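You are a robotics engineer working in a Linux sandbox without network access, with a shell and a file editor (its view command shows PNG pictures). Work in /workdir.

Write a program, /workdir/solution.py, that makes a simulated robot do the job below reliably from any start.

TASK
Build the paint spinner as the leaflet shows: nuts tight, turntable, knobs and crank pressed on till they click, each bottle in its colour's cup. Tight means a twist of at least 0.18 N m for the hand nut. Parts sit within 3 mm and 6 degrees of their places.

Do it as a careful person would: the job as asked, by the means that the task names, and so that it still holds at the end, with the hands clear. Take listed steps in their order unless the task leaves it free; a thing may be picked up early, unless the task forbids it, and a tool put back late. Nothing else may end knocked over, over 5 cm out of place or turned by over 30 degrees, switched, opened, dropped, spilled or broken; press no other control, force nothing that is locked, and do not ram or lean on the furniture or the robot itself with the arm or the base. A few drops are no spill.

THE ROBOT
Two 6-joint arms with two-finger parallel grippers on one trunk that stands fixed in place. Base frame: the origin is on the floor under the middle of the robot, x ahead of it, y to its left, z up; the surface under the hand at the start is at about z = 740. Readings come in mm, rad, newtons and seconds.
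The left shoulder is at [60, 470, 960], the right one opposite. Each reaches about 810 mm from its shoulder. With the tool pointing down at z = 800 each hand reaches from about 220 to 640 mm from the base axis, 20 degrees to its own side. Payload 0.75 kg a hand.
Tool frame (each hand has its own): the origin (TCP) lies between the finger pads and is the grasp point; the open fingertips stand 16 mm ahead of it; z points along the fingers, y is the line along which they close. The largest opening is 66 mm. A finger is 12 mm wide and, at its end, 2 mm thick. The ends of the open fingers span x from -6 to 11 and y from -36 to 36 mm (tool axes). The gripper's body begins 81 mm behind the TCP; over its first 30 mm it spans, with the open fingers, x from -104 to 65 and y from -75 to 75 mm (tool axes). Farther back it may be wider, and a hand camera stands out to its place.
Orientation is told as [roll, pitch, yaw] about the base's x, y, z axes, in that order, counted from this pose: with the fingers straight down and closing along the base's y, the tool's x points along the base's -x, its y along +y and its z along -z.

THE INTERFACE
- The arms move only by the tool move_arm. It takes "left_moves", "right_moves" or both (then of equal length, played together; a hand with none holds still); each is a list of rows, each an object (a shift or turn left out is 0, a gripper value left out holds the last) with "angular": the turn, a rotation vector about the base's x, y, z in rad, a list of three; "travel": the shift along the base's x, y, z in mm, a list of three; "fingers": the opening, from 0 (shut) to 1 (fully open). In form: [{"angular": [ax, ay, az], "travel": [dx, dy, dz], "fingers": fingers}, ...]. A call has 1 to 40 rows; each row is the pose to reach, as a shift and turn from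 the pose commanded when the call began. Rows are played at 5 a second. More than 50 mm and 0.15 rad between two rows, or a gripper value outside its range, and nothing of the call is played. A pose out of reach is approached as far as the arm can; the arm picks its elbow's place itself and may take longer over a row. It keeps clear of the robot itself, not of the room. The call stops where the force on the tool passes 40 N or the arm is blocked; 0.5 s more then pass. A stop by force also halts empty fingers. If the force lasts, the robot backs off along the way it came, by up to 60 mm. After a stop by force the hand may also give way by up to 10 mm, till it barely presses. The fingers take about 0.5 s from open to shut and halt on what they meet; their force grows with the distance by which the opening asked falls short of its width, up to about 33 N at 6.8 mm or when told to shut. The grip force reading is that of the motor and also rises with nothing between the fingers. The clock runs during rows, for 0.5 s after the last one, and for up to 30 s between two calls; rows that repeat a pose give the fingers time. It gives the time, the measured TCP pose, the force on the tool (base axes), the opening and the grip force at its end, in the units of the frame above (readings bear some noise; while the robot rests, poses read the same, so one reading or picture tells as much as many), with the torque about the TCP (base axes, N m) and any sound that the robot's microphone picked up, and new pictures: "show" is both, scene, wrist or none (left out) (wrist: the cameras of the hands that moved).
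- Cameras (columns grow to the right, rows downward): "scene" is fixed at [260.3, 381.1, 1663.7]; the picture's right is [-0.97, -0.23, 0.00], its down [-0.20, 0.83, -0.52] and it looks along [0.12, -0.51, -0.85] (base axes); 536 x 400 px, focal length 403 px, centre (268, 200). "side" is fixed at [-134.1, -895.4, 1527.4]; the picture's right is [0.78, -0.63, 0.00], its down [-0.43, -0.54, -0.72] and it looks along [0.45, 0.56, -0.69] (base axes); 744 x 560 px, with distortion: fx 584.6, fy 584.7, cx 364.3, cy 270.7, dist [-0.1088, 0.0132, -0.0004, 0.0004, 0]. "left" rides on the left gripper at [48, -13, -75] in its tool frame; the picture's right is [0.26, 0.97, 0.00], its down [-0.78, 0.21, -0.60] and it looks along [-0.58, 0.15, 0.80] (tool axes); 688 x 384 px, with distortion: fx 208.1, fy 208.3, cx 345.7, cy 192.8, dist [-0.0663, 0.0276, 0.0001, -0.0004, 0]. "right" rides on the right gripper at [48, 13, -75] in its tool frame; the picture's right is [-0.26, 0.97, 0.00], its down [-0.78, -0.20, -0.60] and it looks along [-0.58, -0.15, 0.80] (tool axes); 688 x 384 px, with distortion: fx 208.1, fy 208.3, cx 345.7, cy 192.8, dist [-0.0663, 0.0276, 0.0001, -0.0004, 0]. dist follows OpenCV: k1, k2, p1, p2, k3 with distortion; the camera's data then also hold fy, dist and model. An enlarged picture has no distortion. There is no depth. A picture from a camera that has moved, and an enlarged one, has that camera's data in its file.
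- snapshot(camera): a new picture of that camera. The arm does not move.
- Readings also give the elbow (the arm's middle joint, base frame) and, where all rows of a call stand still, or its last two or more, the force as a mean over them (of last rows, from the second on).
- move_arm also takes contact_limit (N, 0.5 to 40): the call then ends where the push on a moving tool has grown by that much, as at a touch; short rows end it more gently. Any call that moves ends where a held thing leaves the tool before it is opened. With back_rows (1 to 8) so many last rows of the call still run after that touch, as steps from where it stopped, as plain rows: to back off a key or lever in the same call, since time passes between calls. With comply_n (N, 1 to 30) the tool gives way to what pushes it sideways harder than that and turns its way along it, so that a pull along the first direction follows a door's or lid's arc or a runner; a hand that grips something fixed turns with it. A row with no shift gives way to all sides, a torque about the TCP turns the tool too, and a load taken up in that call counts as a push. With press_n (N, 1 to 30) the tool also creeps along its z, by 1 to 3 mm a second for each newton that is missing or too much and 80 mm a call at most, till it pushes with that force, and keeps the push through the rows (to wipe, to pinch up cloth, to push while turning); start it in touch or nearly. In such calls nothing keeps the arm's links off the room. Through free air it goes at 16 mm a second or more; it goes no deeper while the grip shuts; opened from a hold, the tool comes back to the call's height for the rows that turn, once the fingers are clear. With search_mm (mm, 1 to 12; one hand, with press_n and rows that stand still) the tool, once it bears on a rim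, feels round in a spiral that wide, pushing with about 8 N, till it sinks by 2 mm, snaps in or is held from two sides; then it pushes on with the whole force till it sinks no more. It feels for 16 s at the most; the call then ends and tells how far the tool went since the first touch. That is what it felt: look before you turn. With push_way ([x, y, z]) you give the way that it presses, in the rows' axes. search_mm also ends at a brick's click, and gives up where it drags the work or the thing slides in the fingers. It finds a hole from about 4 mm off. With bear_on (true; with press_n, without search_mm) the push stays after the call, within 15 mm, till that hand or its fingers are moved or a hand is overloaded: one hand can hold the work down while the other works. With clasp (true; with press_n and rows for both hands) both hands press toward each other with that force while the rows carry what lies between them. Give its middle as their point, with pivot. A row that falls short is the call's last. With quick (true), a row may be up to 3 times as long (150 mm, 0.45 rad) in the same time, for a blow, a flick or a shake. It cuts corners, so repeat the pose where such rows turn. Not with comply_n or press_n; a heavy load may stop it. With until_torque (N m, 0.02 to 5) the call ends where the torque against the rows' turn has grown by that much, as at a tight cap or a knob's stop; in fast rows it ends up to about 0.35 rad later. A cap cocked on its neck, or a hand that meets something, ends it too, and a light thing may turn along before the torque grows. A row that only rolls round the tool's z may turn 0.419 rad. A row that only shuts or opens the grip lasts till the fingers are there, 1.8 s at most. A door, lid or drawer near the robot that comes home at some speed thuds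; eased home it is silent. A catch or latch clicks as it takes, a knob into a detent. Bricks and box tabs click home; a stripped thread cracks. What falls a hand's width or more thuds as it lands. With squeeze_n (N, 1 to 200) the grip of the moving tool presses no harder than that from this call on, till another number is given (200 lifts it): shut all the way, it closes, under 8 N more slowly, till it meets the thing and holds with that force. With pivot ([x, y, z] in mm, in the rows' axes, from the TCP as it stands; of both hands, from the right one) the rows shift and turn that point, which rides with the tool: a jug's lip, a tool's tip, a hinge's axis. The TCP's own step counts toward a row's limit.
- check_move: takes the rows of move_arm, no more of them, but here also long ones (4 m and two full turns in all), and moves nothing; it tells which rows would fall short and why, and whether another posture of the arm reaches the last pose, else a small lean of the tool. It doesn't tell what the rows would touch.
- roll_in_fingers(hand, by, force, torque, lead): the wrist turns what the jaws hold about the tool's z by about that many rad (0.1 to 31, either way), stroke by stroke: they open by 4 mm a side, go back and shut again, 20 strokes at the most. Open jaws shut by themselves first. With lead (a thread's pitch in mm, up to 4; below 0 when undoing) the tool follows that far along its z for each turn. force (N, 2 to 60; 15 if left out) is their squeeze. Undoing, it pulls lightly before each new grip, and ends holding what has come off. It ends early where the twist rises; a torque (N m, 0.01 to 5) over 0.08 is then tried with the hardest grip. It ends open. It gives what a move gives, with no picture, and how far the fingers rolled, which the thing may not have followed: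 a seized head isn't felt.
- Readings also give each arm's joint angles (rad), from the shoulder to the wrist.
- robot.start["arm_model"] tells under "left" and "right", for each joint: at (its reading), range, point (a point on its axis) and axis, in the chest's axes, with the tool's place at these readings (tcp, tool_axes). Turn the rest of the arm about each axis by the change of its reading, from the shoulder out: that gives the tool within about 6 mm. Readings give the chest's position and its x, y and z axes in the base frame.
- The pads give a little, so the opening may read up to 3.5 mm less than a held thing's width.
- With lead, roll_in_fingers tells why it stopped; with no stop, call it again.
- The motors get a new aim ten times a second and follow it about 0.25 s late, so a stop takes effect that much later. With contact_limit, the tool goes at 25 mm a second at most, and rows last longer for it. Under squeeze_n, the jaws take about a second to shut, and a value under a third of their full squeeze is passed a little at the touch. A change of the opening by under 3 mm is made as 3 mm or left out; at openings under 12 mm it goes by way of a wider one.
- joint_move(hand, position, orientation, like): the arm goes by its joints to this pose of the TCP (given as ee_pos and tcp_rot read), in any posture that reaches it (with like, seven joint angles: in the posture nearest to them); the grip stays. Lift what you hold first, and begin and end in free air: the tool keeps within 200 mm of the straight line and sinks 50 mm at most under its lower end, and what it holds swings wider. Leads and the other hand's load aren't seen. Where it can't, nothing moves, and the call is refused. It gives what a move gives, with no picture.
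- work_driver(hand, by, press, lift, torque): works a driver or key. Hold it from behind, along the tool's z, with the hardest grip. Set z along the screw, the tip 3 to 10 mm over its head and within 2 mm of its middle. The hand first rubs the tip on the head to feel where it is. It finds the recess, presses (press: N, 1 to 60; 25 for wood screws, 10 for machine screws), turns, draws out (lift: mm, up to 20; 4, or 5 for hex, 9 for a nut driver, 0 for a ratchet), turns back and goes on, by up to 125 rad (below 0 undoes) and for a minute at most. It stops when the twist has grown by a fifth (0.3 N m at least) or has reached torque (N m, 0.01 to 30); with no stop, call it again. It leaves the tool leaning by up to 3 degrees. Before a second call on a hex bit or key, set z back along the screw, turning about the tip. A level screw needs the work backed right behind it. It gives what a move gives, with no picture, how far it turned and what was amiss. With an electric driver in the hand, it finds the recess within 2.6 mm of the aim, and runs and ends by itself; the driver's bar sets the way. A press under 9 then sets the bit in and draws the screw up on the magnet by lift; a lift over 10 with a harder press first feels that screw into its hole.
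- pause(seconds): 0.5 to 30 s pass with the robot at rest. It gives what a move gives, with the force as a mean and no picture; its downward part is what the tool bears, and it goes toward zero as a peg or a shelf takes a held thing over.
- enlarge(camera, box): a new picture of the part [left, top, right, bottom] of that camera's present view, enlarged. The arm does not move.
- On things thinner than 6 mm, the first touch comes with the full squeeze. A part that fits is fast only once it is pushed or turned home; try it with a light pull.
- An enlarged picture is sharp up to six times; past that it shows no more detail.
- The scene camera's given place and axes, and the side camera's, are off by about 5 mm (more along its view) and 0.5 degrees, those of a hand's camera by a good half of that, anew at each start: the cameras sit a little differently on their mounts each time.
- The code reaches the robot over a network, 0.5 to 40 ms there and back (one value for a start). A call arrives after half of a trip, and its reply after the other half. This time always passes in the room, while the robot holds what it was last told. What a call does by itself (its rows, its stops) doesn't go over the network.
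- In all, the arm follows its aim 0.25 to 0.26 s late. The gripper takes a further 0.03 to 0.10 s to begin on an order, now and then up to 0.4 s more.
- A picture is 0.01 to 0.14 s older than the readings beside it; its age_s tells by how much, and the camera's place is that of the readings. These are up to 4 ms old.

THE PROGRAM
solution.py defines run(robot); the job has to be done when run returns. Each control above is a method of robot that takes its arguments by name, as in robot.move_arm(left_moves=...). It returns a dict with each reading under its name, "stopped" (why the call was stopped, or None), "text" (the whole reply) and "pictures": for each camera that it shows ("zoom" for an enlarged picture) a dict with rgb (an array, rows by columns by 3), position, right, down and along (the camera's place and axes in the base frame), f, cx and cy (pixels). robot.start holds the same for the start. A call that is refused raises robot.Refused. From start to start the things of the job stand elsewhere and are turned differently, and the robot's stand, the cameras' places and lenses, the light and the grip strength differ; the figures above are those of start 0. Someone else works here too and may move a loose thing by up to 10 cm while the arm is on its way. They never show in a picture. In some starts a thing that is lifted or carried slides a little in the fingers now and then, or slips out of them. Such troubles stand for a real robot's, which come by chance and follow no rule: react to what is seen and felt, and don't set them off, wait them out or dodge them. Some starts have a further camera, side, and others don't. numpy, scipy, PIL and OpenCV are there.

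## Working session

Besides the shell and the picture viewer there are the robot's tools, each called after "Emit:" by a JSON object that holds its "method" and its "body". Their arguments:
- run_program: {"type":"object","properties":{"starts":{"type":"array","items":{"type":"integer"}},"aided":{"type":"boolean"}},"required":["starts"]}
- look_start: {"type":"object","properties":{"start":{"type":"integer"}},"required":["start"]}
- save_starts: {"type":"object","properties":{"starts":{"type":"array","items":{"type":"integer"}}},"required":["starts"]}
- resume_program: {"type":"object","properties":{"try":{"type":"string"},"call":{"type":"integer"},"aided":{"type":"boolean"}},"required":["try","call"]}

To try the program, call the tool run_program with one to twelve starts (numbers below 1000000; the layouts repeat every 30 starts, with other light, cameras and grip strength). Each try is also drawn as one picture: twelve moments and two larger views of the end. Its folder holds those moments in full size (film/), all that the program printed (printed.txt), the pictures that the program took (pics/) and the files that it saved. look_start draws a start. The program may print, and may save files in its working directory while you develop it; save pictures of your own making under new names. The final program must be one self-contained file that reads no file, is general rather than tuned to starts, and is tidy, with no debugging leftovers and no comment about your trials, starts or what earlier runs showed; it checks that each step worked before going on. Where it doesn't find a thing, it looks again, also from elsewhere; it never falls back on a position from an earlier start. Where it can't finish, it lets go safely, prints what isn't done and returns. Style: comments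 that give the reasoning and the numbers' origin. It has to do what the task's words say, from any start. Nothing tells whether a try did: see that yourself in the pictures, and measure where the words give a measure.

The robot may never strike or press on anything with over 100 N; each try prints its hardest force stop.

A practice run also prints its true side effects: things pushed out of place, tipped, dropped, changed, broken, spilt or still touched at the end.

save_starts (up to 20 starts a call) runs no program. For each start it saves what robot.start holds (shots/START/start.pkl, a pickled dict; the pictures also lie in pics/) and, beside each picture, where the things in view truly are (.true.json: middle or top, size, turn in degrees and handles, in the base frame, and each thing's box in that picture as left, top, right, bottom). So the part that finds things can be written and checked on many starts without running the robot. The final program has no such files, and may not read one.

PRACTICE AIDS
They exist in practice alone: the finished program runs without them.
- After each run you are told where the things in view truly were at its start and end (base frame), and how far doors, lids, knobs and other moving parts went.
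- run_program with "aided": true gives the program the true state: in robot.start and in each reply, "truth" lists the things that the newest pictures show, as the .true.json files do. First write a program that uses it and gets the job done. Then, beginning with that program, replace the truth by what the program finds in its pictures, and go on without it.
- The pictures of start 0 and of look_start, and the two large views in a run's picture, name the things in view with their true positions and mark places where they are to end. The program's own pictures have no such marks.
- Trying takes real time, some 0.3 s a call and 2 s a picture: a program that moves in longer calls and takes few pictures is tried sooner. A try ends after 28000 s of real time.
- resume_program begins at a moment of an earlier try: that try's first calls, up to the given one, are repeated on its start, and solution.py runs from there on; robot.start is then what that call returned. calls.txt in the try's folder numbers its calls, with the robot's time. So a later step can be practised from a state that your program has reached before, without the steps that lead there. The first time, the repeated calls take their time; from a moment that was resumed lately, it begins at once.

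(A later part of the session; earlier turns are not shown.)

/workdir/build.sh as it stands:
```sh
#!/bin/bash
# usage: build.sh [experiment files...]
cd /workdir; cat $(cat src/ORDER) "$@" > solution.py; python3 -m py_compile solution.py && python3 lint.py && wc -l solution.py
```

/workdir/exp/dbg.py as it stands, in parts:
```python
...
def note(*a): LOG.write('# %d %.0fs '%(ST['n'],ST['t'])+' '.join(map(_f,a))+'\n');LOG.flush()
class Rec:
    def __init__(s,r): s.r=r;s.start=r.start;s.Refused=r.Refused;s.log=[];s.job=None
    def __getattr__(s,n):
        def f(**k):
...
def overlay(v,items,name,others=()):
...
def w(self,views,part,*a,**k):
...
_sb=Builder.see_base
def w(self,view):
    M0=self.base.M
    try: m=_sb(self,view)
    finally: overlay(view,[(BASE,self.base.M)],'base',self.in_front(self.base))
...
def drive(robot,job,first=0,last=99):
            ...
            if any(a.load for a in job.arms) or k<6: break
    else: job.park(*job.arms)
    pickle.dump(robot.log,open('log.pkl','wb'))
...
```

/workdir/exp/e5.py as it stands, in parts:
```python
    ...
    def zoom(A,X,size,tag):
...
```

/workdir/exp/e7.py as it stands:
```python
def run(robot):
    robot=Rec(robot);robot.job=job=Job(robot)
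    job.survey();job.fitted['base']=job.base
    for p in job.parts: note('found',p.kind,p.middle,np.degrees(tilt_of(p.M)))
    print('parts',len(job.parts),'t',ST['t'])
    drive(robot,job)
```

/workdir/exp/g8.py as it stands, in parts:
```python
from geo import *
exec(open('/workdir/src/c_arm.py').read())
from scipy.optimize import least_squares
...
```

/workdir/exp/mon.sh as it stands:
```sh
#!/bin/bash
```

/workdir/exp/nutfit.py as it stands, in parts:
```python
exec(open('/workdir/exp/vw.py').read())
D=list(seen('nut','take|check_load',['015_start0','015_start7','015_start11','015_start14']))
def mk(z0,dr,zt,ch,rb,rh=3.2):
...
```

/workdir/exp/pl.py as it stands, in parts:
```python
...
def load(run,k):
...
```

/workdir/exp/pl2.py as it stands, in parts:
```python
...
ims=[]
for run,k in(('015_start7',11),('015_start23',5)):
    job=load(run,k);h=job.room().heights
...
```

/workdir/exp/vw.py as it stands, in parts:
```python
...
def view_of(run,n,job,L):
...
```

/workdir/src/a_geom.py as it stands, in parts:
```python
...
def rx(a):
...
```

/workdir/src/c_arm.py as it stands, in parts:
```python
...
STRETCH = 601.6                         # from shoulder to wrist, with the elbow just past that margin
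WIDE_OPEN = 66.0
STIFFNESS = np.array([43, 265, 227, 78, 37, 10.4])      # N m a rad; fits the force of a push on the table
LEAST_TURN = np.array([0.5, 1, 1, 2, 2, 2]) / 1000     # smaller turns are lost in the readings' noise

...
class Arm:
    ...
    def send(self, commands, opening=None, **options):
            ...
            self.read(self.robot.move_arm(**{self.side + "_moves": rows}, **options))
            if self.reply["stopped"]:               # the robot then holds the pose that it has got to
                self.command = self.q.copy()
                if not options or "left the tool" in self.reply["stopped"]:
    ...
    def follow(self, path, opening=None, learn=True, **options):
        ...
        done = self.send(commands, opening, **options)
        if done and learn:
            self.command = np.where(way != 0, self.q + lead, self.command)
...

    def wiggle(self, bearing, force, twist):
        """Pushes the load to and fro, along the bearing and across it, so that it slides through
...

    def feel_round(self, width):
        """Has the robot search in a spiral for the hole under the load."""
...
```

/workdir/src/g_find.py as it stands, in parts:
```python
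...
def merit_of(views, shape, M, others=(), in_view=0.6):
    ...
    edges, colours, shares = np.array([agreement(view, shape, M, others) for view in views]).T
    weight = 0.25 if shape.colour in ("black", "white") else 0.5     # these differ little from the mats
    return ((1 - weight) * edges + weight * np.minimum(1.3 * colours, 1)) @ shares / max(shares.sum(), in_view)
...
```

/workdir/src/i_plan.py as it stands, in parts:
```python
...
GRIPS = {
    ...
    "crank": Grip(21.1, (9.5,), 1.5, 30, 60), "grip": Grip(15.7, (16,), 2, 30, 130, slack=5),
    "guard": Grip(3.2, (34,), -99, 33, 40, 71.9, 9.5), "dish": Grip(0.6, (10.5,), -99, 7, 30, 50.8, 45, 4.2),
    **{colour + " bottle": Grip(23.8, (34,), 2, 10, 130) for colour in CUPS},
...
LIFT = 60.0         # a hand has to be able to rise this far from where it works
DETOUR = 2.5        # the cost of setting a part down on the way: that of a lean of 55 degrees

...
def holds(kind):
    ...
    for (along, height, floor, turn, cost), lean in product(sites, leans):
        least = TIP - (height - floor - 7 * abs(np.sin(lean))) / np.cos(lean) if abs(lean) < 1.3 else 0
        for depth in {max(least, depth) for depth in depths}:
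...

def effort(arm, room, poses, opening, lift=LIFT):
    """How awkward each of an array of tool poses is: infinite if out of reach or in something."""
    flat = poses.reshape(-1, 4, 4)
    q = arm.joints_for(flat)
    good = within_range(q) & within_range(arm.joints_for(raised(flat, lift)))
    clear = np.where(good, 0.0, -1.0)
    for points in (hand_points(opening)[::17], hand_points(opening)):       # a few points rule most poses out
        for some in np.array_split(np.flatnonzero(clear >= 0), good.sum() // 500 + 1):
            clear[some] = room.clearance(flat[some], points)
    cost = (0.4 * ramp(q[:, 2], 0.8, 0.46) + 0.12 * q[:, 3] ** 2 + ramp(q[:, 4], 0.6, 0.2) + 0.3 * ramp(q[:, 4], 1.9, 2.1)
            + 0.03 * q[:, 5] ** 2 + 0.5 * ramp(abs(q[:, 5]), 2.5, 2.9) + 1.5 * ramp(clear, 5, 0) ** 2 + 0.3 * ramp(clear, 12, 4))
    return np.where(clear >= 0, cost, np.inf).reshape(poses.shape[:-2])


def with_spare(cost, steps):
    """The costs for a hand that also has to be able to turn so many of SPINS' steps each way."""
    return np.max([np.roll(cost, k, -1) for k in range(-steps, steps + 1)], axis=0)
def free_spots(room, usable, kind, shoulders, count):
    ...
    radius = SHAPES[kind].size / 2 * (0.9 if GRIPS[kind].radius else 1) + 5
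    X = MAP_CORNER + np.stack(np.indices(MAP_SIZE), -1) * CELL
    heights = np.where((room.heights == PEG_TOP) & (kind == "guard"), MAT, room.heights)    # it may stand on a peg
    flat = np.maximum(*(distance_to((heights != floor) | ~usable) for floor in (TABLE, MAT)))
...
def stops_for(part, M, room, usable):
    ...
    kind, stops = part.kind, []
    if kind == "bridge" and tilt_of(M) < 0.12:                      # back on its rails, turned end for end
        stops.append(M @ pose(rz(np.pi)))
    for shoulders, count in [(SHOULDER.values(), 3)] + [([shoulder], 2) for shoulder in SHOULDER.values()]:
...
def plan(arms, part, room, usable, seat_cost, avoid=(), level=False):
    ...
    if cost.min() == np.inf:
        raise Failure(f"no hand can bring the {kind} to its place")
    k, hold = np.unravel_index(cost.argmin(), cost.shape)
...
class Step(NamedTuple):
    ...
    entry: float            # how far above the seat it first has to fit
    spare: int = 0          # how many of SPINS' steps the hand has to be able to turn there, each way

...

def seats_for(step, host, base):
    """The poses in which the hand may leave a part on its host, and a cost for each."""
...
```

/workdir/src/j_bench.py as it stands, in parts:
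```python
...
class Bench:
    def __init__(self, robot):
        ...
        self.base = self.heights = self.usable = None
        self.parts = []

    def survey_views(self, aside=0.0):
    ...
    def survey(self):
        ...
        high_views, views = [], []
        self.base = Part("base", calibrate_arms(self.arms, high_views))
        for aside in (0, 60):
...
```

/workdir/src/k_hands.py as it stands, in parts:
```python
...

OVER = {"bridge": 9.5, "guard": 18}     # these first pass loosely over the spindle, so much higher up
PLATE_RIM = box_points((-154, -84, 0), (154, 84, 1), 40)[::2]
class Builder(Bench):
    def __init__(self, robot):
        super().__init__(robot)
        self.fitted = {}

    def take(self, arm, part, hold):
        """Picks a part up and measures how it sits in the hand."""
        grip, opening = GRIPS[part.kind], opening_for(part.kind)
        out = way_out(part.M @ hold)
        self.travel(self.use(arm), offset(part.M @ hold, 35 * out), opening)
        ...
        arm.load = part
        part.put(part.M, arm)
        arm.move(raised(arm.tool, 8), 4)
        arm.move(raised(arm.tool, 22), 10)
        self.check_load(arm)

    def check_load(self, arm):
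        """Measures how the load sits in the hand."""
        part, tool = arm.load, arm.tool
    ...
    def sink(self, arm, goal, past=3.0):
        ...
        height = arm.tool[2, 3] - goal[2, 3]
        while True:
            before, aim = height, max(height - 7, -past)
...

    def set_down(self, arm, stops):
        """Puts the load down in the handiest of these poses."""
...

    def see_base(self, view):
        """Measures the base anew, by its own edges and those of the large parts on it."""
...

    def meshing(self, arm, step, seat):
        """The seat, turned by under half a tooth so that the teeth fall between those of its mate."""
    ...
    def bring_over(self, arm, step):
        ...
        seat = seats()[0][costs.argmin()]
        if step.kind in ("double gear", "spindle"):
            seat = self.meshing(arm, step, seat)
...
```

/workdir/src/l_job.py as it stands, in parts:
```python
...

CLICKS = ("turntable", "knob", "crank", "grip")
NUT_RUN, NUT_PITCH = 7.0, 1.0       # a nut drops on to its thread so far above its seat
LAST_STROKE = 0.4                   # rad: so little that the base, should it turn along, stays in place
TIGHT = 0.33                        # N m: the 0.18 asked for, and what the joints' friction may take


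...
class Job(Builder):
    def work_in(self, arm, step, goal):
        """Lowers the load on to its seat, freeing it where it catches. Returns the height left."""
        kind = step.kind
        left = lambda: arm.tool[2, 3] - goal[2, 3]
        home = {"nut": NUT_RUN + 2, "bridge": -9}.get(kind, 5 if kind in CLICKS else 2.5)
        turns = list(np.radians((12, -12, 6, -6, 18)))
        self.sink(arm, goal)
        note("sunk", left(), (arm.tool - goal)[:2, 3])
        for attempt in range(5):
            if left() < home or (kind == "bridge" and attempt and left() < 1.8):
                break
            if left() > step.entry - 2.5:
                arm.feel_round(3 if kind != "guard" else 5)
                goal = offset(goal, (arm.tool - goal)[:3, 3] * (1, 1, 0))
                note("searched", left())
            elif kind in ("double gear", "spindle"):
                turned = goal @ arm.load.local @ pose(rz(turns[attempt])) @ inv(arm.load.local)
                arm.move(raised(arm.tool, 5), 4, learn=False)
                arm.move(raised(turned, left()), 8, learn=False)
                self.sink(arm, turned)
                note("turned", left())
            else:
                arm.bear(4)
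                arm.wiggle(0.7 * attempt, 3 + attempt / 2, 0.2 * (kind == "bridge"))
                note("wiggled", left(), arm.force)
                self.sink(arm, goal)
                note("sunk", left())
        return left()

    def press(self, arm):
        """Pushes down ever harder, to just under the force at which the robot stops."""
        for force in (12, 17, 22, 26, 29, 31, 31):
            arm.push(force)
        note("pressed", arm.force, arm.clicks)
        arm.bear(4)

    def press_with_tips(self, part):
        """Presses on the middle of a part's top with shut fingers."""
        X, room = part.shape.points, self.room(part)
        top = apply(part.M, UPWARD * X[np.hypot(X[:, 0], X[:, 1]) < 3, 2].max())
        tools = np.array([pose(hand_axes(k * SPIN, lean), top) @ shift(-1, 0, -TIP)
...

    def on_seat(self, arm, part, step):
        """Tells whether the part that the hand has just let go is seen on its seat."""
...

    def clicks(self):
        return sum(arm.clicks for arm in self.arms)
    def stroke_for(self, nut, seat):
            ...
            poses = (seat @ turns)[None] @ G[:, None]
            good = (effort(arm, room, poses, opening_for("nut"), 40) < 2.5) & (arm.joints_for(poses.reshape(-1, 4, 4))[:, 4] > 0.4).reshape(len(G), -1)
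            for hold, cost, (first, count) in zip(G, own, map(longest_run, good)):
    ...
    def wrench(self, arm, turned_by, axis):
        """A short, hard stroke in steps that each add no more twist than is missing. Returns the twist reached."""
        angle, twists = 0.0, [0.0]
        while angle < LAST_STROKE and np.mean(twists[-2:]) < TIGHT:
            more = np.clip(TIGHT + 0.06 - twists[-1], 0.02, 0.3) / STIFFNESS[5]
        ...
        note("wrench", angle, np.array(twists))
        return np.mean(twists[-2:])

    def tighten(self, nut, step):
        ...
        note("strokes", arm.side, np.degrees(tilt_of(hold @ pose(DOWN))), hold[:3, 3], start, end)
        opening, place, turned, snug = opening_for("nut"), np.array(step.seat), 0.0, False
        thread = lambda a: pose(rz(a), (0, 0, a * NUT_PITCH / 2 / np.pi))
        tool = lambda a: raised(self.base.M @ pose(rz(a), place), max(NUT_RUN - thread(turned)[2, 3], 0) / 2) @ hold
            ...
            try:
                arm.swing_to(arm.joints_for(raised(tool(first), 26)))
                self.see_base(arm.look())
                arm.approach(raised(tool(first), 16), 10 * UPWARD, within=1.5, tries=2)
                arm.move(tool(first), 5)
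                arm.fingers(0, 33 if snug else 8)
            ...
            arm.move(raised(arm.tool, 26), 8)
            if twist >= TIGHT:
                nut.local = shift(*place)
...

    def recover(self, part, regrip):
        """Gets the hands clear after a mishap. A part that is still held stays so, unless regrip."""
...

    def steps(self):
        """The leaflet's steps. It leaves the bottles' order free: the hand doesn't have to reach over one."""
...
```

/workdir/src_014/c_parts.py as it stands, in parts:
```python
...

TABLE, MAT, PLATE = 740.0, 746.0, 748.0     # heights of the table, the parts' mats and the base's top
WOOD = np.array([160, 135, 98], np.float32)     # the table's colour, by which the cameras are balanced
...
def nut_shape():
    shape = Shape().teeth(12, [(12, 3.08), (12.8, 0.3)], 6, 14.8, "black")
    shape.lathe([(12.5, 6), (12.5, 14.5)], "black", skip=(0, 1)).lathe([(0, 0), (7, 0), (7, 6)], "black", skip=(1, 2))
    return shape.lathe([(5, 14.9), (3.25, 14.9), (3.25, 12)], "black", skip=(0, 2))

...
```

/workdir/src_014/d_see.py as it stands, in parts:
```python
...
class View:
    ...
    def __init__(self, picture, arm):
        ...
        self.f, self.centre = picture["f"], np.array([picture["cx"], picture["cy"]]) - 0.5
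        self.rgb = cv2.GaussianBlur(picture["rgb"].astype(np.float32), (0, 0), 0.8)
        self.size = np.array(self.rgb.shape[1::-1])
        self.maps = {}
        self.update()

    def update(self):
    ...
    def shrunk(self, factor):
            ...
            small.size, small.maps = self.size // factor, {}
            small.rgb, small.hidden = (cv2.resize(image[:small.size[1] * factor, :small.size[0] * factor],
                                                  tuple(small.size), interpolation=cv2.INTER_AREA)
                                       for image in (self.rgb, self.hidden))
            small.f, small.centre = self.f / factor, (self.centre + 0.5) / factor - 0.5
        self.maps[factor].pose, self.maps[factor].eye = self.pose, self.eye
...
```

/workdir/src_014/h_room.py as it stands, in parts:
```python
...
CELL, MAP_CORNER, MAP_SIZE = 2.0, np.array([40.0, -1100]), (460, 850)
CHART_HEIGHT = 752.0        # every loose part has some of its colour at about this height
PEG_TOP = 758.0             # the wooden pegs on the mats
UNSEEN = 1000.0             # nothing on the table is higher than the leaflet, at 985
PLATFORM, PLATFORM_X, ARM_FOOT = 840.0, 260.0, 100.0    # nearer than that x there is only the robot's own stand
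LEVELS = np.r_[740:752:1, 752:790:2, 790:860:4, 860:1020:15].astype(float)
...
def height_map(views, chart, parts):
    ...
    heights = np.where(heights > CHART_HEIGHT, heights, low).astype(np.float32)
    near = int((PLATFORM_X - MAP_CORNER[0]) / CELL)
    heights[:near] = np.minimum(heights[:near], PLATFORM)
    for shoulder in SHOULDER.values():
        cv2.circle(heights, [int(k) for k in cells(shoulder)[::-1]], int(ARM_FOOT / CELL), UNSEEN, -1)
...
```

```bash
cd /workdir; cp -r src src_015; cat > /tmp/ed.py <<'E'
def sub(fn, a, b):
    s=open('/workdir/src/'+fn).read(); assert s.count(a)==1,(fn,a,s.count(a)); open('/workdir/src/'+fn,'w').write(s.replace(a,b))
def between(fn, a, z, b):
    s=open('/workdir/src/'+fn).read(); i=s.index(a); j=s.index(z,i) if z else len(s); open('/workdir/src/'+fn,'w').write(s[:i]+b+s[j:])
E
cp /tmp/ed.py exp/ed.py; cat > /tmp/e1.py <<'E'
exec(open('/workdir/exp/ed.py').read())
sub('c_parts.py','740.0, 746.0, 748.0','740.0, 746.0, 749.0')
between('c_parts.py','    shape = Shape().teeth(12','    return shape.lathe([(5, 14.9)','''    shape = Shape().teeth(12, [(12, 3.08), (12.8, 0.3)], 4.4, 14.2, "black")
    shape.lathe([(12.3, 4.4), (12.3, 13.9)], "black", skip=(0, 1)).lathe([(0, 0), (8, 0), (8, 4.4)], "black", skip=(1, 2))
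''')
sub('g_find.py','''    weight = 0.25 if shape.colour in ("black", "white") else 0.5     # these differ little from the mats''',
'''    weight = 0.25 if {"black", "white"} & set(shape.cone_colours) else 0.5      # these differ little from the mats''')
# arm
sub('c_arm.py','''WIDE_OPEN = 66.0
''','''WIDE_OPEN = 66.0
TOUCH = 5.0                             # N: on the way down through free air the force reads under 4
''')
sub('c_arm.py','''            if self.reply["stopped"]:               # the robot then holds the pose that it has got to
                self.command = self.q.copy()''','''            if self.reply["stopped"]:               # the robot then holds its pose, against most of the arm's weight
                self.command = self.q + 0.75 * lag(self.side, self.q)[0]''')
sub('c_arm.py','        if done and learn:','        if done and learn and self.force[2] < TOUCH:')
between('c_arm.py','    def wiggle','    def feel_round','')
# room
sub('h_room.py','''    near = int((PLATFORM_X - MAP_CORNER[0]) / CELL)
    heights[:near] = np.minimum(heights[:near], PLATFORM)
''','''    laid_out = np.concatenate([MAP_PLACES[mats]] + [part.points[::20, :2] for part in parts])
    across = np.linalg.eigh(np.cov(laid_out.T))[1][:, 0]
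    across *= np.sign(across[0])
    in_front = (MAP_PLACES[..., 0] < PLATFORM_X) | (MAP_PLACES @ across < np.percentile(laid_out @ across, 20))
    heights[in_front] = np.minimum(heights[in_front], PLATFORM)
''')
sub('h_room.py','''CHART_HEIGHT = 752.0 ''','''MAP_PLACES = MAP_CORNER + np.stack(np.indices(MAP_SIZE), -1) * CELL
CHART_HEIGHT = 752.0 ''')
sub('h_room.py',"# nearer than that x there is only the robot's own stand","# only the robot's own stand is nearer than that x or the mats")
# plan
sub('i_plan.py','"guard": Grip(3.2, (34,), -99, 33, 40,','"guard": Grip(3.2, (34,), -99, 33, 50,')
sub('i_plan.py','''        least = TIP - (height''','''        height += 3 * (kind == "guard" and lean < -0.8)         # else the inner finger would lie on the rim
        least = TIP - (height''')
between('i_plan.py','def effort','def with_spare','''def effort(arm, room, poses, opening, lift=LIFT):
    """How awkward each of an array of tool poses is: infinite if out of reach or in something."""
    flat = poses.reshape(-1, 4, 4)
    q, risen = arm.joints_for(flat), arm.joints_for(raised(flat, lift))
    good = within_range(q) & within_range(risen)
    clear = np.where(good, 0.0, -1.0)
    for points in (hand_points(opening)[::17], hand_points(opening)):       # a few points rule most poses out
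        for some in np.array_split(np.flatnonzero(clear >= 0), good.sum() // 500 + 1):
            clear[some] = room.clearance(flat[some], points)
    reserve = (np.minimum(np.minimum(q, risen) - JOINT_LOW, JOINT_HIGH - np.maximum(q, risen)) / RESERVE).min(1)
    cost = (0.4 * ramp(q[:, 2], 0.8, 0.46) + 0.12 * q[:, 3] ** 2 + ramp(q[:, 4], 0.6, 0.2) + 0.03 * q[:, 5] ** 2
            + 4 * ramp(reserve, 1, 0) ** 2 + 1.5 * ramp(clear, 5, 0) ** 2 + 0.3 * ramp(clear, 12, 4))
    return np.where(clear >= 0, cost, np.inf).reshape(poses.shape[:-2])


''')
sub('i_plan.py','''DETOUR = 2.5''','''RESERVE = np.array([0.1, 0.1, 0.25, 0.2, 0.15, 0.3])        # rad: what each joint may need for a part that sits 4 degrees askew
DETOUR = 2.5''')
sub('i_plan.py','''    X = MAP_CORNER + np.stack(np.indices(MAP_SIZE), -1) * CELL
''','''    X = MAP_PLACES
''')
between('i_plan.py','    spare: int = 0','def seats_for','''    free: float             # below this height nothing but a crooked hold or a gear's teeth can hold it up
    spare: int = 0          # how many of SPINS' steps the hand has to be able to turn there, each way


SPACER_TOP, BRIDGE_TOP = 33.9, 39.7
THREAD_END = 37.0           # the posts have a small step there
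STEPS = [
    Step("crank gear", "base", (CRANK_X, PIN_Y, 0), PIN_TOP, 20),
    Step("double gear", "base", (DOUBLE_X, PIN_Y, 0), PIN_TOP, 20, 1),
    Step("spindle", "base", (SPINDLE_X, PIN_Y, 0), PIN_TOP, 20, 1),
    *(Step("spacer", "base", (x, PIN_Y, 0), POST_TOP, THREAD_END - 3) for x in (-POST_X, POST_X)),
    Step("bridge", "base", (0, PIN_Y, SPACER_TOP), POST_TOP - SPACER_TOP, 1.5),
    *(Step("nut", "base", (x, PIN_Y, BRIDGE_TOP), POST_TOP - BRIDGE_TOP, 10.5, 1) for x in (-POST_X, POST_X)),
    Step("guard", "bridge", (SPINDLE_X, 0, 5.8), 6.2, 3),
    Step("turntable", "spindle", (0, 0, 54), 9.8, 5.5),
    Step("dish", "turntable", (0, 0, 4.1), 16.6, 12),
    Step("knob", "turntable", (0, 0, 5.5), 15.2, 9),
    Step("crank", "crank gear", (0, 0, 50.7), 9.3, 5),
    Step("grip", "crank", (THROW, 0, 9.3), 11.7, 6.5),
    *(Step(colour + " bottle", "base", (*CUPS[colour], 0.5), CUP_TOP - 0.5, 9) for colour in CUPS),
]
# The finger under the dish's rim can't go down into the guard: the dish is let go on the hub, this
# far above its seat and with the held side (its +y) tipped up.
DISH_RELEASE = shift(z=9) @ pose(rx(np.radians(12)))


''')
sub('i_plan.py','''    if kind == "bridge" and tilt_of(M) < 0.12:                      # back on its rails, turned end for end
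        stops.append(M @ pose(rz(np.pi)))''','''    if kind == "bridge" and tilt_of(M) < 0.12:                      # back on its rails, turned end for end
        stops.append(M @ pose(rz(np.pi)))''')
# hands
between('k_hands.py','    def __init__','        grip, opening','''    def __init__(self, robot):
        super().__init__(robot)
        self.fitted = {}
        self.taken_from = None      # the pose from which the last part was lifted

    def grasp(self, arm, part, hold):
        """Shuts the fingers on a part."""
''')
sub('k_hands.py','''        part.put(part.M, arm)
        arm.move(raised(arm.tool, 8), 4)''','''        part.put(part.M, arm)

    def take(self, arm, part, hold):
        """Picks a part up and measures how it sits in the hand."""
        self.grasp(arm, part, hold)
        self.taken_from = part.M
        arm.move(raised(arm.tool, 8), 4)''')
between('k_hands.py','        while True:','    def set_down','''        for _ in range(20):
            before, aim = height, max(height - 7, -past)
            arm.move(raised(goal, aim), 3.5)
            height = arm.tool[2, 3] - goal[2, 3]
            if height < 1 - past or (arm.force[2] >= TOUCH and height > min(aim + 2, before - 1)):
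                break
        return height

''')
between('k_hands.py','    def see_base','    def meshing','''    def assembly(self):
        """The base and the large parts on it as one shape, and what may hide them."""
        riders = [self.fitted[kind] for kind in ("bridge", "guard") if kind in self.fitted]
        others = [(part.shape, part.M) for part in self.things(self.base, *riders)
                  if np.linalg.norm(part.middle - self.base.middle) < 300]
        return Group([(BASE, np.eye(4))] + [(part.shape, part.local) for part in riders]), others

    def see_base(self, view, guesses=None):
        """Measures the base anew: it is light, and slides at every sideways push."""
        whole, others = self.assembly()
        found = []
        for (turn, place, rounds), guess in product(((0.03, 6, (6,)), (0.1, 15, COARSE), (0.2, 40, (60, 40) + COARSE)),
                                                    guesses or [self.base.M]):
            prior, level = belief((0.006, 0.006, turn), (place, place, 1.5)), pose(rz(heading(guess[:3, 0])), (*guess[:2, 3], PLATE))
            M = sharpen([view], whole, fit([view], whole, level, prior, rounds, others)[0], prior, others)
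            found.append((merit_of([view], whole, M, others, 0.15), M))
            if found[-1][0] > 0.7:
                break
        merit, M = max(found, key=lambda f: f[0])
        if merit < GOOD_FIT:
            raise Mishap("lost sight of the base")
        self.base.put(M, None)
        return merit

    def find_base_again(self, arm):
        """Looks for the base from high up, to 120 mm and 35 degrees from where it was."""
        self.look_from_above(arm, self.base.middle, 400)
        view = arm.look(self.base.middle, 560)
        small = view.shrunk(int(np.ceil(view.scale(self.base.middle) / 0.25)))
        tried = [slide_into_place(small, self.assembly()[0], self.base.M @ pose(rz(a)), 120) for a in np.linspace(-0.6, 0.6, 13)]
        self.see_base(view, [self.base.M] + [M for _, M in sorted(tried, key=lambda t: -t[0])[:3]])

    def see_rider(self, view, part):
        """Measures a part on the base. It can only turn there, so any shift is that of the base."""
        local, turn = part.local, (0.004, 0.004, 0.2 if part.kind == "crank" else 0.004)
        self.see([view], part, belief(turn, (1, 1, 0.7)), belief(turn, (3, 3, 0.7)), least=FAIR_FIT)
        seen = part.M
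        part.local = local @ pose(rz(heading((inv(local) @ part.local)[:3, 0])))
        self.base.put(offset(self.base.M, (seen - part.M)[:3, 3]), None)

    def see_host(self, arm, host, X):
        """Measures the base and, most exactly near the place X, the part that takes the next one."""
        views = [arm.look(), arm.look(X, 70)]
        self.see_base(views[0])
        if host is self.base:
            prior = belief((0.003, 0.003, 0.004), (1.2, 1.2, 0.8))
            host.put(fit(views, FITTINGS, host.M, prior, (4, 4, 3, 2), self.in_front(host))[0], None)
        else:
            self.see_rider(views[1], host)
        return views

''')
# job
between('l_job.py','    def work_in','    def press(','''    def work_in(self, arm, step, goal):
        """Lowers the load toward its seat, and feels for the way on where it catches. A part that
        has entered and then jams is only held crooked: it slides home as soon as it is let go."""
        height = self.sink(arm, goal)
        note("sunk", height, (arm.tool - goal)[:2, 3])
        seat_level = goal[2, 3] + np.clip(height - step.entry, 0, 4)        # a touch on the rim tells that best
        left = lambda: arm.tool[2, 3] - seat_level
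        for _ in range(3):
            if (before := left()) > step.free:
                arm.feel_round(3)
                note("searched", left())
            if left() > before - 1.5:
                break
        if left() > max(step.free, step.entry - 8):
            raise Mishap("won't go on")
        if step.kind in MESHING:
            seat = pose(goal[:3, :3], raised(arm.tool, -left())[:3, 3]) @ arm.load.local
            for turn in np.radians((12, -12, 18, 6, -6)):
                if SEATED < left() < ON_TEETH:
                    turned = seat @ pose(rz(turn)) @ inv(arm.load.local)
                    arm.move(raised(arm.tool, 4), 4)            # else the other gear would turn along
                    arm.move(raised(turned, left()), 8)
                    self.sink(arm, turned)
                    note("turned", left())

    def lower_guard(self, arm, step, goal):
        """The guard tilts in the fingers sooner than hold the hand up, so only sight tells where
        it is: the spindle, and with it the collar, shows through its hole."""
        guard, hover = arm.load, step.entry + 3
        self.sink(arm, raised(goal, hover), 0)
        for attempt in range(4):
            self.check_load(arm)
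            view = arm.look(guard.M[:3, 3], 70)
            self.see_rider(view, self.fitted["spindle"])
            eye, collar = apply(inv(guard.M), [view.eye, apply(self.base.M, (SPINDLE_X, PIN_Y, BRIDGE_TOP + step.entry))])
            seen_at = lambda z: collar + (eye - collar) * (z - collar[2]) / (eye - collar)[2]
            note("collar", collar, seen_at(0), seen_at(step.entry))
            if attempt and np.linalg.norm(seen_at(step.entry)[:2]) < 2.2:
                return
            target = apply(guard.M, seen_at(0) if attempt else collar)      # a guard that isn't down lies on the collar
            if attempt:
                arm.move(raised(goal, hover + 5), 6)
                self.check_load(arm)
            goal = offset(goal, (target - (goal @ guard.local)[:3, 3]) * (1, 1, 0))
            arm.approach(raised(goal, hover), 8 * UPWARD, within=0.6)
            note("sunk", self.sink(arm, goal, 1), (arm.tool - goal)[:2, 3])
        raise Mishap("won't go on")

''')
between('l_job.py','    def on_seat','    def clicks','''    def seat_of(self, part, step):
        """The pose of a part on its seat, turned as it is now; for a nut, at the top of its thread."""
        turn = heading((inv(self.base.M) @ part.M)[:3, 0]) * (step.kind != "bridge")
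        return pose(self.base.M[:3, :3] @ rz(turn),
                    apply(self.fitted[step.host].M, step.seat) + UPWARD * NUT_RUN * (step.kind == "nut"))

    def height_seen(self, arm, part, step):
        """How far above its seat a part is seen that the hand has let go; infinite if it isn't there."""
        shape, most = part.shape, max((part.M - self.seat_of(part, step))[2, 3], 0)
        for again in (False, True):
            if again:
                self.look_from_above(self.use(arm), part.middle, 170 + shape.size / 3)
                self.see_base(arm.look())
                most = step.entry
            seat, others, tried = self.seat_of(part, step), self.in_front(part), []
            view = arm.look(apply(raised(seat, most / 2), shape.middle), 1.1 * shape.size + 25 + most / 2)
            for height in np.arange(0, most + 2, 3):
                M = sharpen([view], shape, raised(seat, height), belief((0.01, 0.01, 0.1), 1), others)
                tried.append((merit_of([view], shape, M, others, 0.2) - 0.05 * (height > 0), M))
            merit, M = max(tried, key=lambda t: t[0])
            miss = difference(M, seat)
            note("seen on seat", merit, miss[3:], np.degrees(miss[:3]), np.array([t[0] for t in tried])); overlay(view, [(shape, M)], "seat " + part.kind, others)
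            if merit > FAIR_FIT and np.linalg.norm(miss[3:5]) < 3 and np.linalg.norm(miss[:2]) < min(0.1, 8 / shape.size):
                part.put(M, self.base)
                if miss[5] < SEATED or again:
                    return miss[5]
        return np.inf

    def insert(self, arm, step):
        """Brings the load on to its seat, or well on the way, and lets it go."""
        goal = self.bring_over(arm, step)
        note("over", (arm.tool - goal)[:3, 3], np.degrees(difference(arm.tool, goal)[:3]))
        if step.kind == "dish":
            self.sink(arm, goal, 0.5)
            self.check_load(arm)
        elif step.kind == "guard":
            self.lower_guard(arm, step, goal)
        else:
            self.work_in(arm, step, goal)
        if step.kind in CLICKS:
            self.press(arm)
        self.let_go(arm, self.base)

    def bring_home(self, part, step, arm, hold, clicks):
        """Checks that a part which has been let go is on its seat, and helps it on where it isn't."""
        for attempt in range(4):
            height = self.height_seen(arm, part, step)
            if self.clicks() > clicks if step.kind in CLICKS and attempt < 2 else height < SEATED:
                if step.kind in CLICKS and self.clicks() == clicks:
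                    print(f"The {step.kind} is pressed on and looks seated, but no click was heard.")
                part.put(self.seat_of(part, step), self.base)
                return
            if height > step.entry or GRIPS[step.kind].radius or attempt == 3:
                break
            if step.kind in CLICKS:
                self.press_with_tips(part)
            else:
                self.grasp(arm, part, hold)
                self.work_in(arm, step._replace(free=SEATED) if attempt else step, raised(arm.tool, -height))
                self.let_go(arm, self.base)
        part.put(part.M, None)
        raise Mishap("isn't on its seat")

''')
sub('l_job.py','''CLICKS = ("turntable", "knob", "crank", "grip")
''','''CLICKS = ("turntable", "knob", "crank", "grip")
SEATED = 3.5                        # heights are known to about 2 mm, and no part can stick under 6 mm
ON_TEETH = 13.0                     # a gear that stands on another's teeth is 6 to 10 mm above its seat
''')
sub('k_hands.py','''OVER = {''','''MESHING = ("double gear", "spindle")
OVER = {''')
sub('k_hands.py','''        if step.kind in ("double gear", "spindle"):''','''        if step.kind in MESHING:''')
sub('l_job.py','''TIGHT = 0.33                        # N m: the 0.18 asked for, and what the joints' friction may take''',
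'''TIGHT = 0.33                        # N m: the 0.18 asked for, and what the joints' friction may take
FIRM = 0.25                         # the fingers slip over the lobes at about 0.3: three strokes over this will do''')
sub('l_job.py','''        angle, twists = 0.0, [0.0]
        while angle < LAST_STROKE and np.mean(twists[-2:]) < TIGHT:''','''        angle, twists = 0.0, [0.0] * 3
        while angle < LAST_STROKE and np.mean(twists[-3:]) < TIGHT:''')
sub('l_job.py','        return np.mean(twists[-2:])','        return np.convolve(twists, np.ones(3) / 3).max()')
sub('l_job.py','np.array(step.seat), 0.0, False','np.array(step.seat), 0.0, False\n        firm_strokes = 0')
sub('l_job.py','''            if twist >= TIGHT:''','''            firm_strokes += twist > FIRM
            if twist >= TIGHT or firm_strokes == 3:''')
sub('l_job.py','opening_for("nut"), 40) < 2.5)','opening_for("nut"), 40) < 4.5)')
between('l_job.py','    def recover','    def steps','''    def back_off(self):
        """Notes what has fallen out of a hand, and takes the hands and their loads clear of the work."""
        for arm in self.arms:
            part = arm.load
            if part and ("left the tool" in arm.reply["text"] or arm.width < GRIPS[part.kind].width - 3):
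                arm.load = None
                part.put(raised(part.M, MAT - part.M[2, 3]), None)
            if arm.tool[2, 3] < PLATE + 130:
                arm.move(offset(arm.tool, (20 if arm.load else 35) * way_out(arm.tool)), 6)

    def put_back(self, arm):
        """Puts the load down on a free spot, or where it came from."""
        part = arm.load
        self.set_down(arm, [self.taken_from] + stops_for(part, self.taken_from, self.room(), self.usable))

    def recover(self, regrip):
        """Takes stock after a mishap. A part that is still held stays so, unless regrip."""
        self.back_off()
        arm = next((arm for arm in self.arms if arm.load), self.nearer_arm(self.base.middle))
        if arm.load:
            try:
                self.check_load(arm)
            except Mishap:
                regrip = True
            if regrip:
                self.put_back(arm)
        self.find_base_again(self.use(arm))

    def persist(self, action, failure):
        """Tries an action till it ends without a mishap."""
        for attempt in range(8):
            try:
                if attempt:
                    self.recover(attempt % 2 == 0)
                return action()
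            except Mishap as mishap:
                note("mishap", mishap)
        raise Failure(failure)

    def carry_out(self, step):
        seat = apply(self.fitted[step.host].M, step.seat)
        part = min((part for part in self.parts if part.kind == step.kind and part.carrier is None),
                   key=lambda part: np.linalg.norm(part.middle - seat))
        avoid, last = [], None

        def fit_part():
            nonlocal last
            if part.carrier is None:
                self.fetch(step, part, avoid)
            if part.carrier is not self.base:
                last = part.carrier, inv(part.local), self.clicks()
                self.insert(part.carrier, step)
            self.bring_home(part, step, *last)

        self.persist(fit_part, f"the {step.kind} couldn't be fitted")
        self.fitted[step.kind] = part
        if step.kind == "nut":
            self.persist(lambda: self.tighten(part, step), "the nut couldn't be turned")

''')
E
python3 /tmp/e1.py && python3 - <<'E'
s=open('/workdir/exp/dbg.py').read()
s=s.replace("def w(self,view):\n    M0=self.base.M\n    try: m=_sb(self,view)","def w(self,view,*a):\n    M0=self.base.M\n    try: m=_sb(self,view,*a)")
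open('/workdir/exp/dbg.py','w').write(s)
E
sed -n '/def tighten/,/raise Failure/p' src/l_job.py | tail -22; ./build.sh exp/dbg.py exp/e7.py
```

```text
                note("gripped", (arm.tool - tool(first))[:3, 3], arm.width)
                turned_by = lambda a: arm.joints_for(frame @ thread(-a) @ hold)
                if snug:
                    twist = self.wrench(arm, turned_by, frame[:3, 3])
                    snug = twist > 0.1
                else:
                    share = self.run_down(arm, [turned_by(a) for a in np.linspace(0, start - end, int((start - end) / 0.12) + 2)])
                    turned, twist, snug = turned + share * (start - end), 0, share < 1
                    note("stroke", turned, arm.twist_about(frame[:3, 3]), arm.width, (arm.tool @ inv(hold) - frame)[:3, 3], arm.force)
            except Mishap as mishap:
                note("mishap", mishap)
                twist = 0
            if twist:
                arm.send([arm.command - arm.lead_for(twist=-twist)] * 2)
            arm.fingers(opening)
            arm.move(raised(arm.tool, 26), 8)
            firm_strokes += twist > FIRM
            if twist >= TIGHT or firm_strokes == 3:
                nut.local = shift(*place)
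                self.see_base(arm.look())
                return
        raise Failure("the nut doesn't get tight")
2358 solution.py
```

```bash
cd /workdir; cat > /tmp/e2.py <<'E'
exec(open('/workdir/exp/ed.py').read())
sub('l_job.py','''            try:
                arm.swing_to(arm.joints_for(raised(tool(first), 26)))
                self.see_base(arm.look())
''','''            arm.swing_to(arm.joints_for(raised(tool(first), 26)))
            self.see_base(arm.look())
            try:
''')
sub('l_job.py','''            if arm.tool[2, 3] < PLATE + 130:
''','''            if arm.tool[2, 3] < PLATE + 130:
                if not arm.load:
                    arm.fingers(arm.width + 6)
''')
sub('i_plan.py','raise Failure(f"no hand can bring the {kind} to its place")','raise Mishap("is out of reach")')
between('l_job.py','    def persist','        def fit_part','''    def persist(self, kind, action):
        """Tries an action on a part till it ends without a mishap."""
        for attempt in range(8):
            try:
                if attempt:
                    self.recover(attempt % 2 == 0)
                return action()
            except Mishap as mishap:
                note("mishap", mishap)
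                failure = Failure(f"the {kind}: {mishap}")
        raise failure

    def choose(self, step):
        """The nearest loose part for this step. One that the survey missed is looked for now."""
        seat = apply(self.fitted[step.host].M, step.seat)
        loose = [part for part in self.parts if part.kind == step.kind and part.carrier is None]
        if loose:
            return min(loose, key=lambda part: np.linalg.norm(part.middle - seat))
        part = Part(step.kind, self.base.M @ shift(x=300))
        self.locate(part)
        self.heights[(distance_to(footprint(part.points)) < 25) & (self.heights > PEG_TOP)] = MAT
        self.parts.append(part)
        return part

    def carry_out(self, step):
        part, avoid, last = self.choose(step), [], None

''')
sub('l_job.py','''self.persist(fit_part, f"the {step.kind} couldn't be fitted")''','self.persist(step.kind, fit_part)')
sub('l_job.py','''self.persist(lambda: self.tighten(part, step), "the nut couldn't be turned")''','self.persist(step.kind, lambda: self.tighten(part, step))')
s=open('/workdir/src/l_job.py').read().rstrip('\n')
s+='''

    def withdraw(self):
        """Leaves the hands empty and clear of the work."""
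        self.back_off()
        for arm in self.arms:
            if arm.load:
                self.put_back(arm)
        self.park(*self.arms)


def run(robot):
    job, to_do = Job(robot), list(STEPS)
    try:
        job.survey()
        to_do = job.steps()
        while to_do:
            job.carry_out(to_do[0])
            to_do.pop(0)
        print("The paint spinner is built.")
    except (Failure, Mishap, robot.Refused) as trouble:
        print(f"Stopped: {trouble}. Not done: {', '.join(step.kind for step in to_do)}.")
    for _ in range(3):
        try:
            return job.withdraw()
        except (Mishap, robot.Refused) as trouble:
            print(f"The hands aren't clear yet: {trouble}.")
'''
open('/workdir/src/l_job.py','w').write(s)
sub('k_hands.py','''        self.fitted = {}
''','')
sub('j_bench.py','''        self.parts = []
''','''        self.parts, self.fitted = [], {}
''')
sub('j_bench.py','''        self.base = Part("base", calibrate_arms''','''        self.base = self.fitted["base"] = Part("base", calibrate_arms''')
E
python3 /tmp/e2.py; sed -i 's/    else: job.park(\*job.arms)/    try: job.withdraw()\n    except Exception: note(traceback.format_exc())/' exp/dbg.py; ./build.sh exp/dbg.py exp/e7.py; cat exp/mon.sh; tail -3 /tmp/mon.txt; cat > exp/t.py <<'E'
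exec(open('/workdir/exp/vw.py').read())
import time
for run,k in(('015_start11',8),('015_start7',10),('015_start23',5),('015_start6',4),('015_start14',8)):
    job=load(run,k);step=job.steps()[k];part=job.choose(step);room=job.room(part);t=time.time()
    seats=seats_for(step,job.fitted[step.host].M,job.base.M)
    try: m=plan(job.arms,part,room,job.usable,lambda arm,G:seat_costs(arm,room,step,seats,G).min(1));print(run,step.kind,round(m.cost,2),m.arm.side,np.degrees(tilt_of(m.hold@pose(DOWN))).round(),m.hold[:3,3],m.stop if m.stop is None else m.stop[:3,3],round(time.time()-t,1))
    except Mishap as e: print(run,e)
    if k in(5,4,8):
        for st in STEPS[6:8]:
            r=job.stroke_for(job.base,job.base.M@shift(*st.seat)) if k!=8 else None
            if r: print('  nut',r[0].side,np.degrees(tilt_of(r[1]@pose(DOWN))).round(),round(r[2]-r[3],2))
# the wide search for the base
job=load('015_start0',0);L=pickle.load(open('/workdir/runs/015_start0/log.pkl','rb'));v=view_of('015_start0',3,job,L);B=job.base.M
job.look_from_above=lambda *a:None;job.right.look=lambda *a:v
for d in((70,50,.4),(-90,20,-.3),(0,0,0)):
    job.base.put(offset(B,(d[0],d[1],0))@pose(rz(d[2])),None);t=time.time();job.find_base_again(job.right);print(difference(job.base.M,B),time.time()-t)
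E
python3 exp/t.py
```

```text
2396 solution.py
#!/bin/bash
nohup: failed to run command 'setsid': No such file or directory
015_start11 guard 8.95 left 51.0 [-63.68 -33.92  38.15] [504.  26. 746.] 0.2
015_start7 dish 1.28 left 46.0 [ 58.22 -10.24  18.73] None 0.0
015_start23 bridge 6.26 right 20.0 [-23.95   0.    16.68] None 0.1
  nut right 0.0 4.6
  nut right 40.0 0.61
015_start6 spacer 3.3 right 50.0 [ 1.36 -6.88 31.19] None 0.1
  nut right 0.0 4.6
  nut right 40.0 1.22
015_start14 guard 3.2 left 41.0 [ 10.41 -71.47  35.63] None 0.0Traceback (most recent call last):
  File "/workdir/exp/t.py", line 16, in <module>
    job.base.put(offset(B,(d[0],d[1],0))@pose(rz(d[2])),None);t=time.time();job.find_base_again(job.right);print(difference(job.base.M,B),time.time()-t)
                                                                            ~~~~~~~~~~~~~~~~~~~^^^^^^^^^^^
  File "<string>", line 1900, in find_base_again
  File "<string>", line 2354, in w
  File "<string>", line 1885, in see_base
  File "<string>", line 1240, in merit_of
AttributeError: 'Group' object has no attribute 'cone_colours'
```

```bash
cd /workdir; grep -n "class Group" -A12 src/b_shape.py; cat > exp/t2.py <<'E'
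exec(open('/workdir/exp/vw.py').read())
for run,k in(('015_start23',5),('015_start6',4)):
    job=load(run,k);seat=job.base.M@shift(*STEPS[7].seat);br=[p for p in job.parts if p.kind=='bridge'][0];G0=holds('bridge')
    room=job.room(br);arm=job.right
    c=seat_costs(arm,room,STEPS[5],seats_for(STEPS[5],job.base.M,job.base.M),G0[0]).min(1);h=effort(arm,room,raised(br.M,1.5)@G0[0],opening_for('bridge'))
    for i in np.argsort(c+h+G0[1])[:4]: print('bridge',G0[0][i][:3,3],G0[0][i][0,2].round(2),G0[1][i].round(2),h[i].round(2),c[i].round(2),arm.joints_for(job.base.M@shift(*STEPS[5].seat)@G0[0][i]))
    br.put(job.base.M@shift(*STEPS[5].seat),job.base)
    G, own = holds("nut");G=raised(G, 1.5) @ shift(x=1);room=job.room()
    turns = np.array([pose(rz(a)) for a in np.radians(range(0, 360, 5))]);poses=(seat @ turns)[None] @ G[:, None];e=effort(arm,room,poses,opening_for('nut'),40)
    for g,o,r in zip(G,own,e):
        if (r<9).sum()>4 and o-min((tilt_of(g@pose(DOWN))/.6)**2,2+tilt_of(g@pose(DOWN)))<.35: print(np.degrees(np.arcsin(g[0,2])).round(),g[:3,3],o.round(2),[int((r<t).sum()*5) for t in(2.5,4.5,9)])
E
python3 exp/t2.py
```

```text
163:class Group(Shape):
164-    """Shapes that move as one, each with its pose in the group's frame."""
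165-    colour = None
166-
167-    def __init__(self, members):
168-        self.members = members
169-
170-    @cached_property
171-    def points(self):
172-        return np.concatenate([apply(M, shape.points) for shape, M in self.members])
173-
174-    def edges(self, eye, spacing):
175-        out = []
bridge [ 8.2   0.   11.11] -0.64 1.54 inf inf [0.47 1.27 0.45 0.59 1.88 0.86]
bridge [ 8.8   0.   11.83] -0.64 1.65 inf inf [0.47 1.27 0.45 0.59 1.88 0.86]
bridge [ 9.96  0.   13.21] -0.64 2.03 inf inf [0.47 1.27 0.45 0.59 1.88 0.86]
bridge [ 6.33  0.   11.86] -0.5 0.89 inf inf [0.5  1.24 0.45 0.47 1.78 0.87]
-50.0 [ 8.52  0.   19.15] 2.26 [25, 30, 30]
-50.0 [ 9.58  0.   20.03] 2.42 [35, 35, 35]
40.0 [-6.93  0.   20.26] 1.48 [20, 30, 30]
40.0 [-8.03  0.   21.58] 1.65 [20, 30, 30]
50.0 [-8.52  0.   19.15] 2.26 [35, 45, 45]
50.0 [-9.58  0.   20.03] 2.42 [35, 40, 40]
60.0 [-10.83   0.    18.25] 3.35 [15, 25, 25]
bridge [-0.61  0.   12.15] 0.17 0.13 0.01 0.02 [ 0.67  0.92  1.01 -0.19  1.05  0.75]
bridge [-0.75  0.   12.92] 0.17 0.16 0.01 0.02 [ 0.67  0.92  1.01 -0.19  1.05  0.75]
bridge [-19.   0.  11.] 0.0 0.18 0.0 0.01 [ 0.65  0.97  0.9  -0.06  1.24  0.68]
bridge [-19.    0.   12.9] 0.0 0.24 0.0 0.01 [ 0.65  0.97  0.9  -0.06  1.25  0.68]
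-40.0 [ 6.93  0.   20.26] 1.48 [35, 40, 40]
-40.0 [ 8.03  0.   21.58] 1.65 [50, 60, 60]
30.0 [-5.11  0.   20.86] 0.85 [25, 35, 35]
30.0 [-6.25  0.   22.83] 1.06 [30, 40, 40]
40.0 [-6.93  0.   20.26] 1.48 [70, 75, 75]
40.0 [-8.03  0.   21.58] 1.65 [70, 75, 75]
50.0 [-8.52  0.   19.15] 2.26 [45, 55, 55]
50.0 [-9.58  0.   20.03] 2.42 [50, 65, 65]
```

```bash
cd /workdir; sed -i 's/^    colour = None$/    colour, cone_colours = None, ()/' src/b_shape.py; ./build.sh exp/dbg.py exp/e7.py; sed -i 's/^for run,k in((.015_start11.,8).*/for run,k in():/' exp/t.py; python3 exp/t.py; (nohup exp/mon.sh > /tmp/mon.txt 2>&1 &) ; df -h /workdir | tail -1; du -sh runs
```

```text
2396 solution.py
[-0.    0.    0.    0.13  0.39 -0.29] 0.41275691986083984
[-0.    0.01  0.   -0.02  0.38 -0.01] 0.44782233238220215
[-0.    0.01  0.   -0.02  0.38  0.  ] 0.2573511600494385
/dev/vda        252G  2.5G   79G   4% /
979M	runs
```

```bash
cd /workdir; cat > exp/replay.py <<'E'
exec(open('/workdir/exp/vw.py').read())
import resource
class Replay:
    Refused=ValueError
    def __init__(s,run):
        s.L=iter(pickle.load(open(f'/workdir/runs/{run}/log.pkl','rb')));s.start=pickle.load(open(f'/workdir/shots/{int(run.split("start")[1])}/start.pkl','rb'))
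        s.P=iter(sorted(glob.glob(f'/workdir/runs/{run}/pics/*zoom.json'),key=lambda f:int(f.split('/')[-1].split('_')[0])))
    def move_arm(s,**k):
        n,_,o=next(s.L);assert n=='move_arm';return o
    def enlarge(s,**k):
        n,_,o=next(s.L);assert n=='enlarge';f=next(s.P);pic=json.load(open(f));pic['rgb']=cv2.imread(f[:-5]+'.png')[:,:,::-1];return dict(o,pictures={'zoom':pic})
run=sys.argv[1];job=Job(Replay(run));job.survey();old=load(run,0)
print(len(job.parts),max(min(np.linalg.norm(p.middle-o.middle) for o in old.parts if o.kind==p.kind) for p in job.parts),resource.getrusage(0).ru_maxrss/1024,time.process_time(),(job.heights>900).sum(),(old.heights>900).sum())
E
python3 exp/replay.py 015_start7 & python3 exp/replay.py 015_start6; wait; free -m
```

```text
17 5.246971058662634 560.44140625 25.924122646 76273 109539
17 5.661516282630174 559.30078125 30.200035913 92886 106684
               total        used        free      shared  buff/cache   available
Mem:            3984         371        3483          13         360        3613
Swap:              0           0           0
```

```bash
cd /workdir; python3 - <<'E'
exec(open('/workdir/exp/ed.py').read())
sub('d_see.py','''        self.rgb = cv2.GaussianBlur(picture["rgb"].astype(np.float32), (0, 0), 0.8)
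        self.size = np.array(self.rgb.shape[1::-1])
        self.maps = {}
        self.update()
''','''        self.raw = picture["rgb"]
        self.size = np.array(self.raw.shape[1::-1])
        self.maps = {}                  # what has been worked out from the picture so far
        self.update()

    @property
    def rgb(self):
        if "rgb" not in self.maps:
            self.maps["rgb"] = cv2.GaussianBlur(self.raw.astype(np.float32), (0, 0), 0.8)
        return self.maps["rgb"]
''')
between('d_see.py','            small.rgb, small.hidden =','            small.f, small.centre','''            small.maps["rgb"], small.hidden = (
                cv2.resize(image[:small.size[1] * factor, :small.size[0] * factor], tuple(small.size), interpolation=cv2.INTER_AREA)
                for image in (self.rgb, self.hidden))
''')
E
./build.sh exp/dbg.py exp/e7.py; python3 exp/replay.py 015_start7
```

```text
2403 solution.py
17 5.661516282630174 343.953125 33.050187857 92980 106684
```

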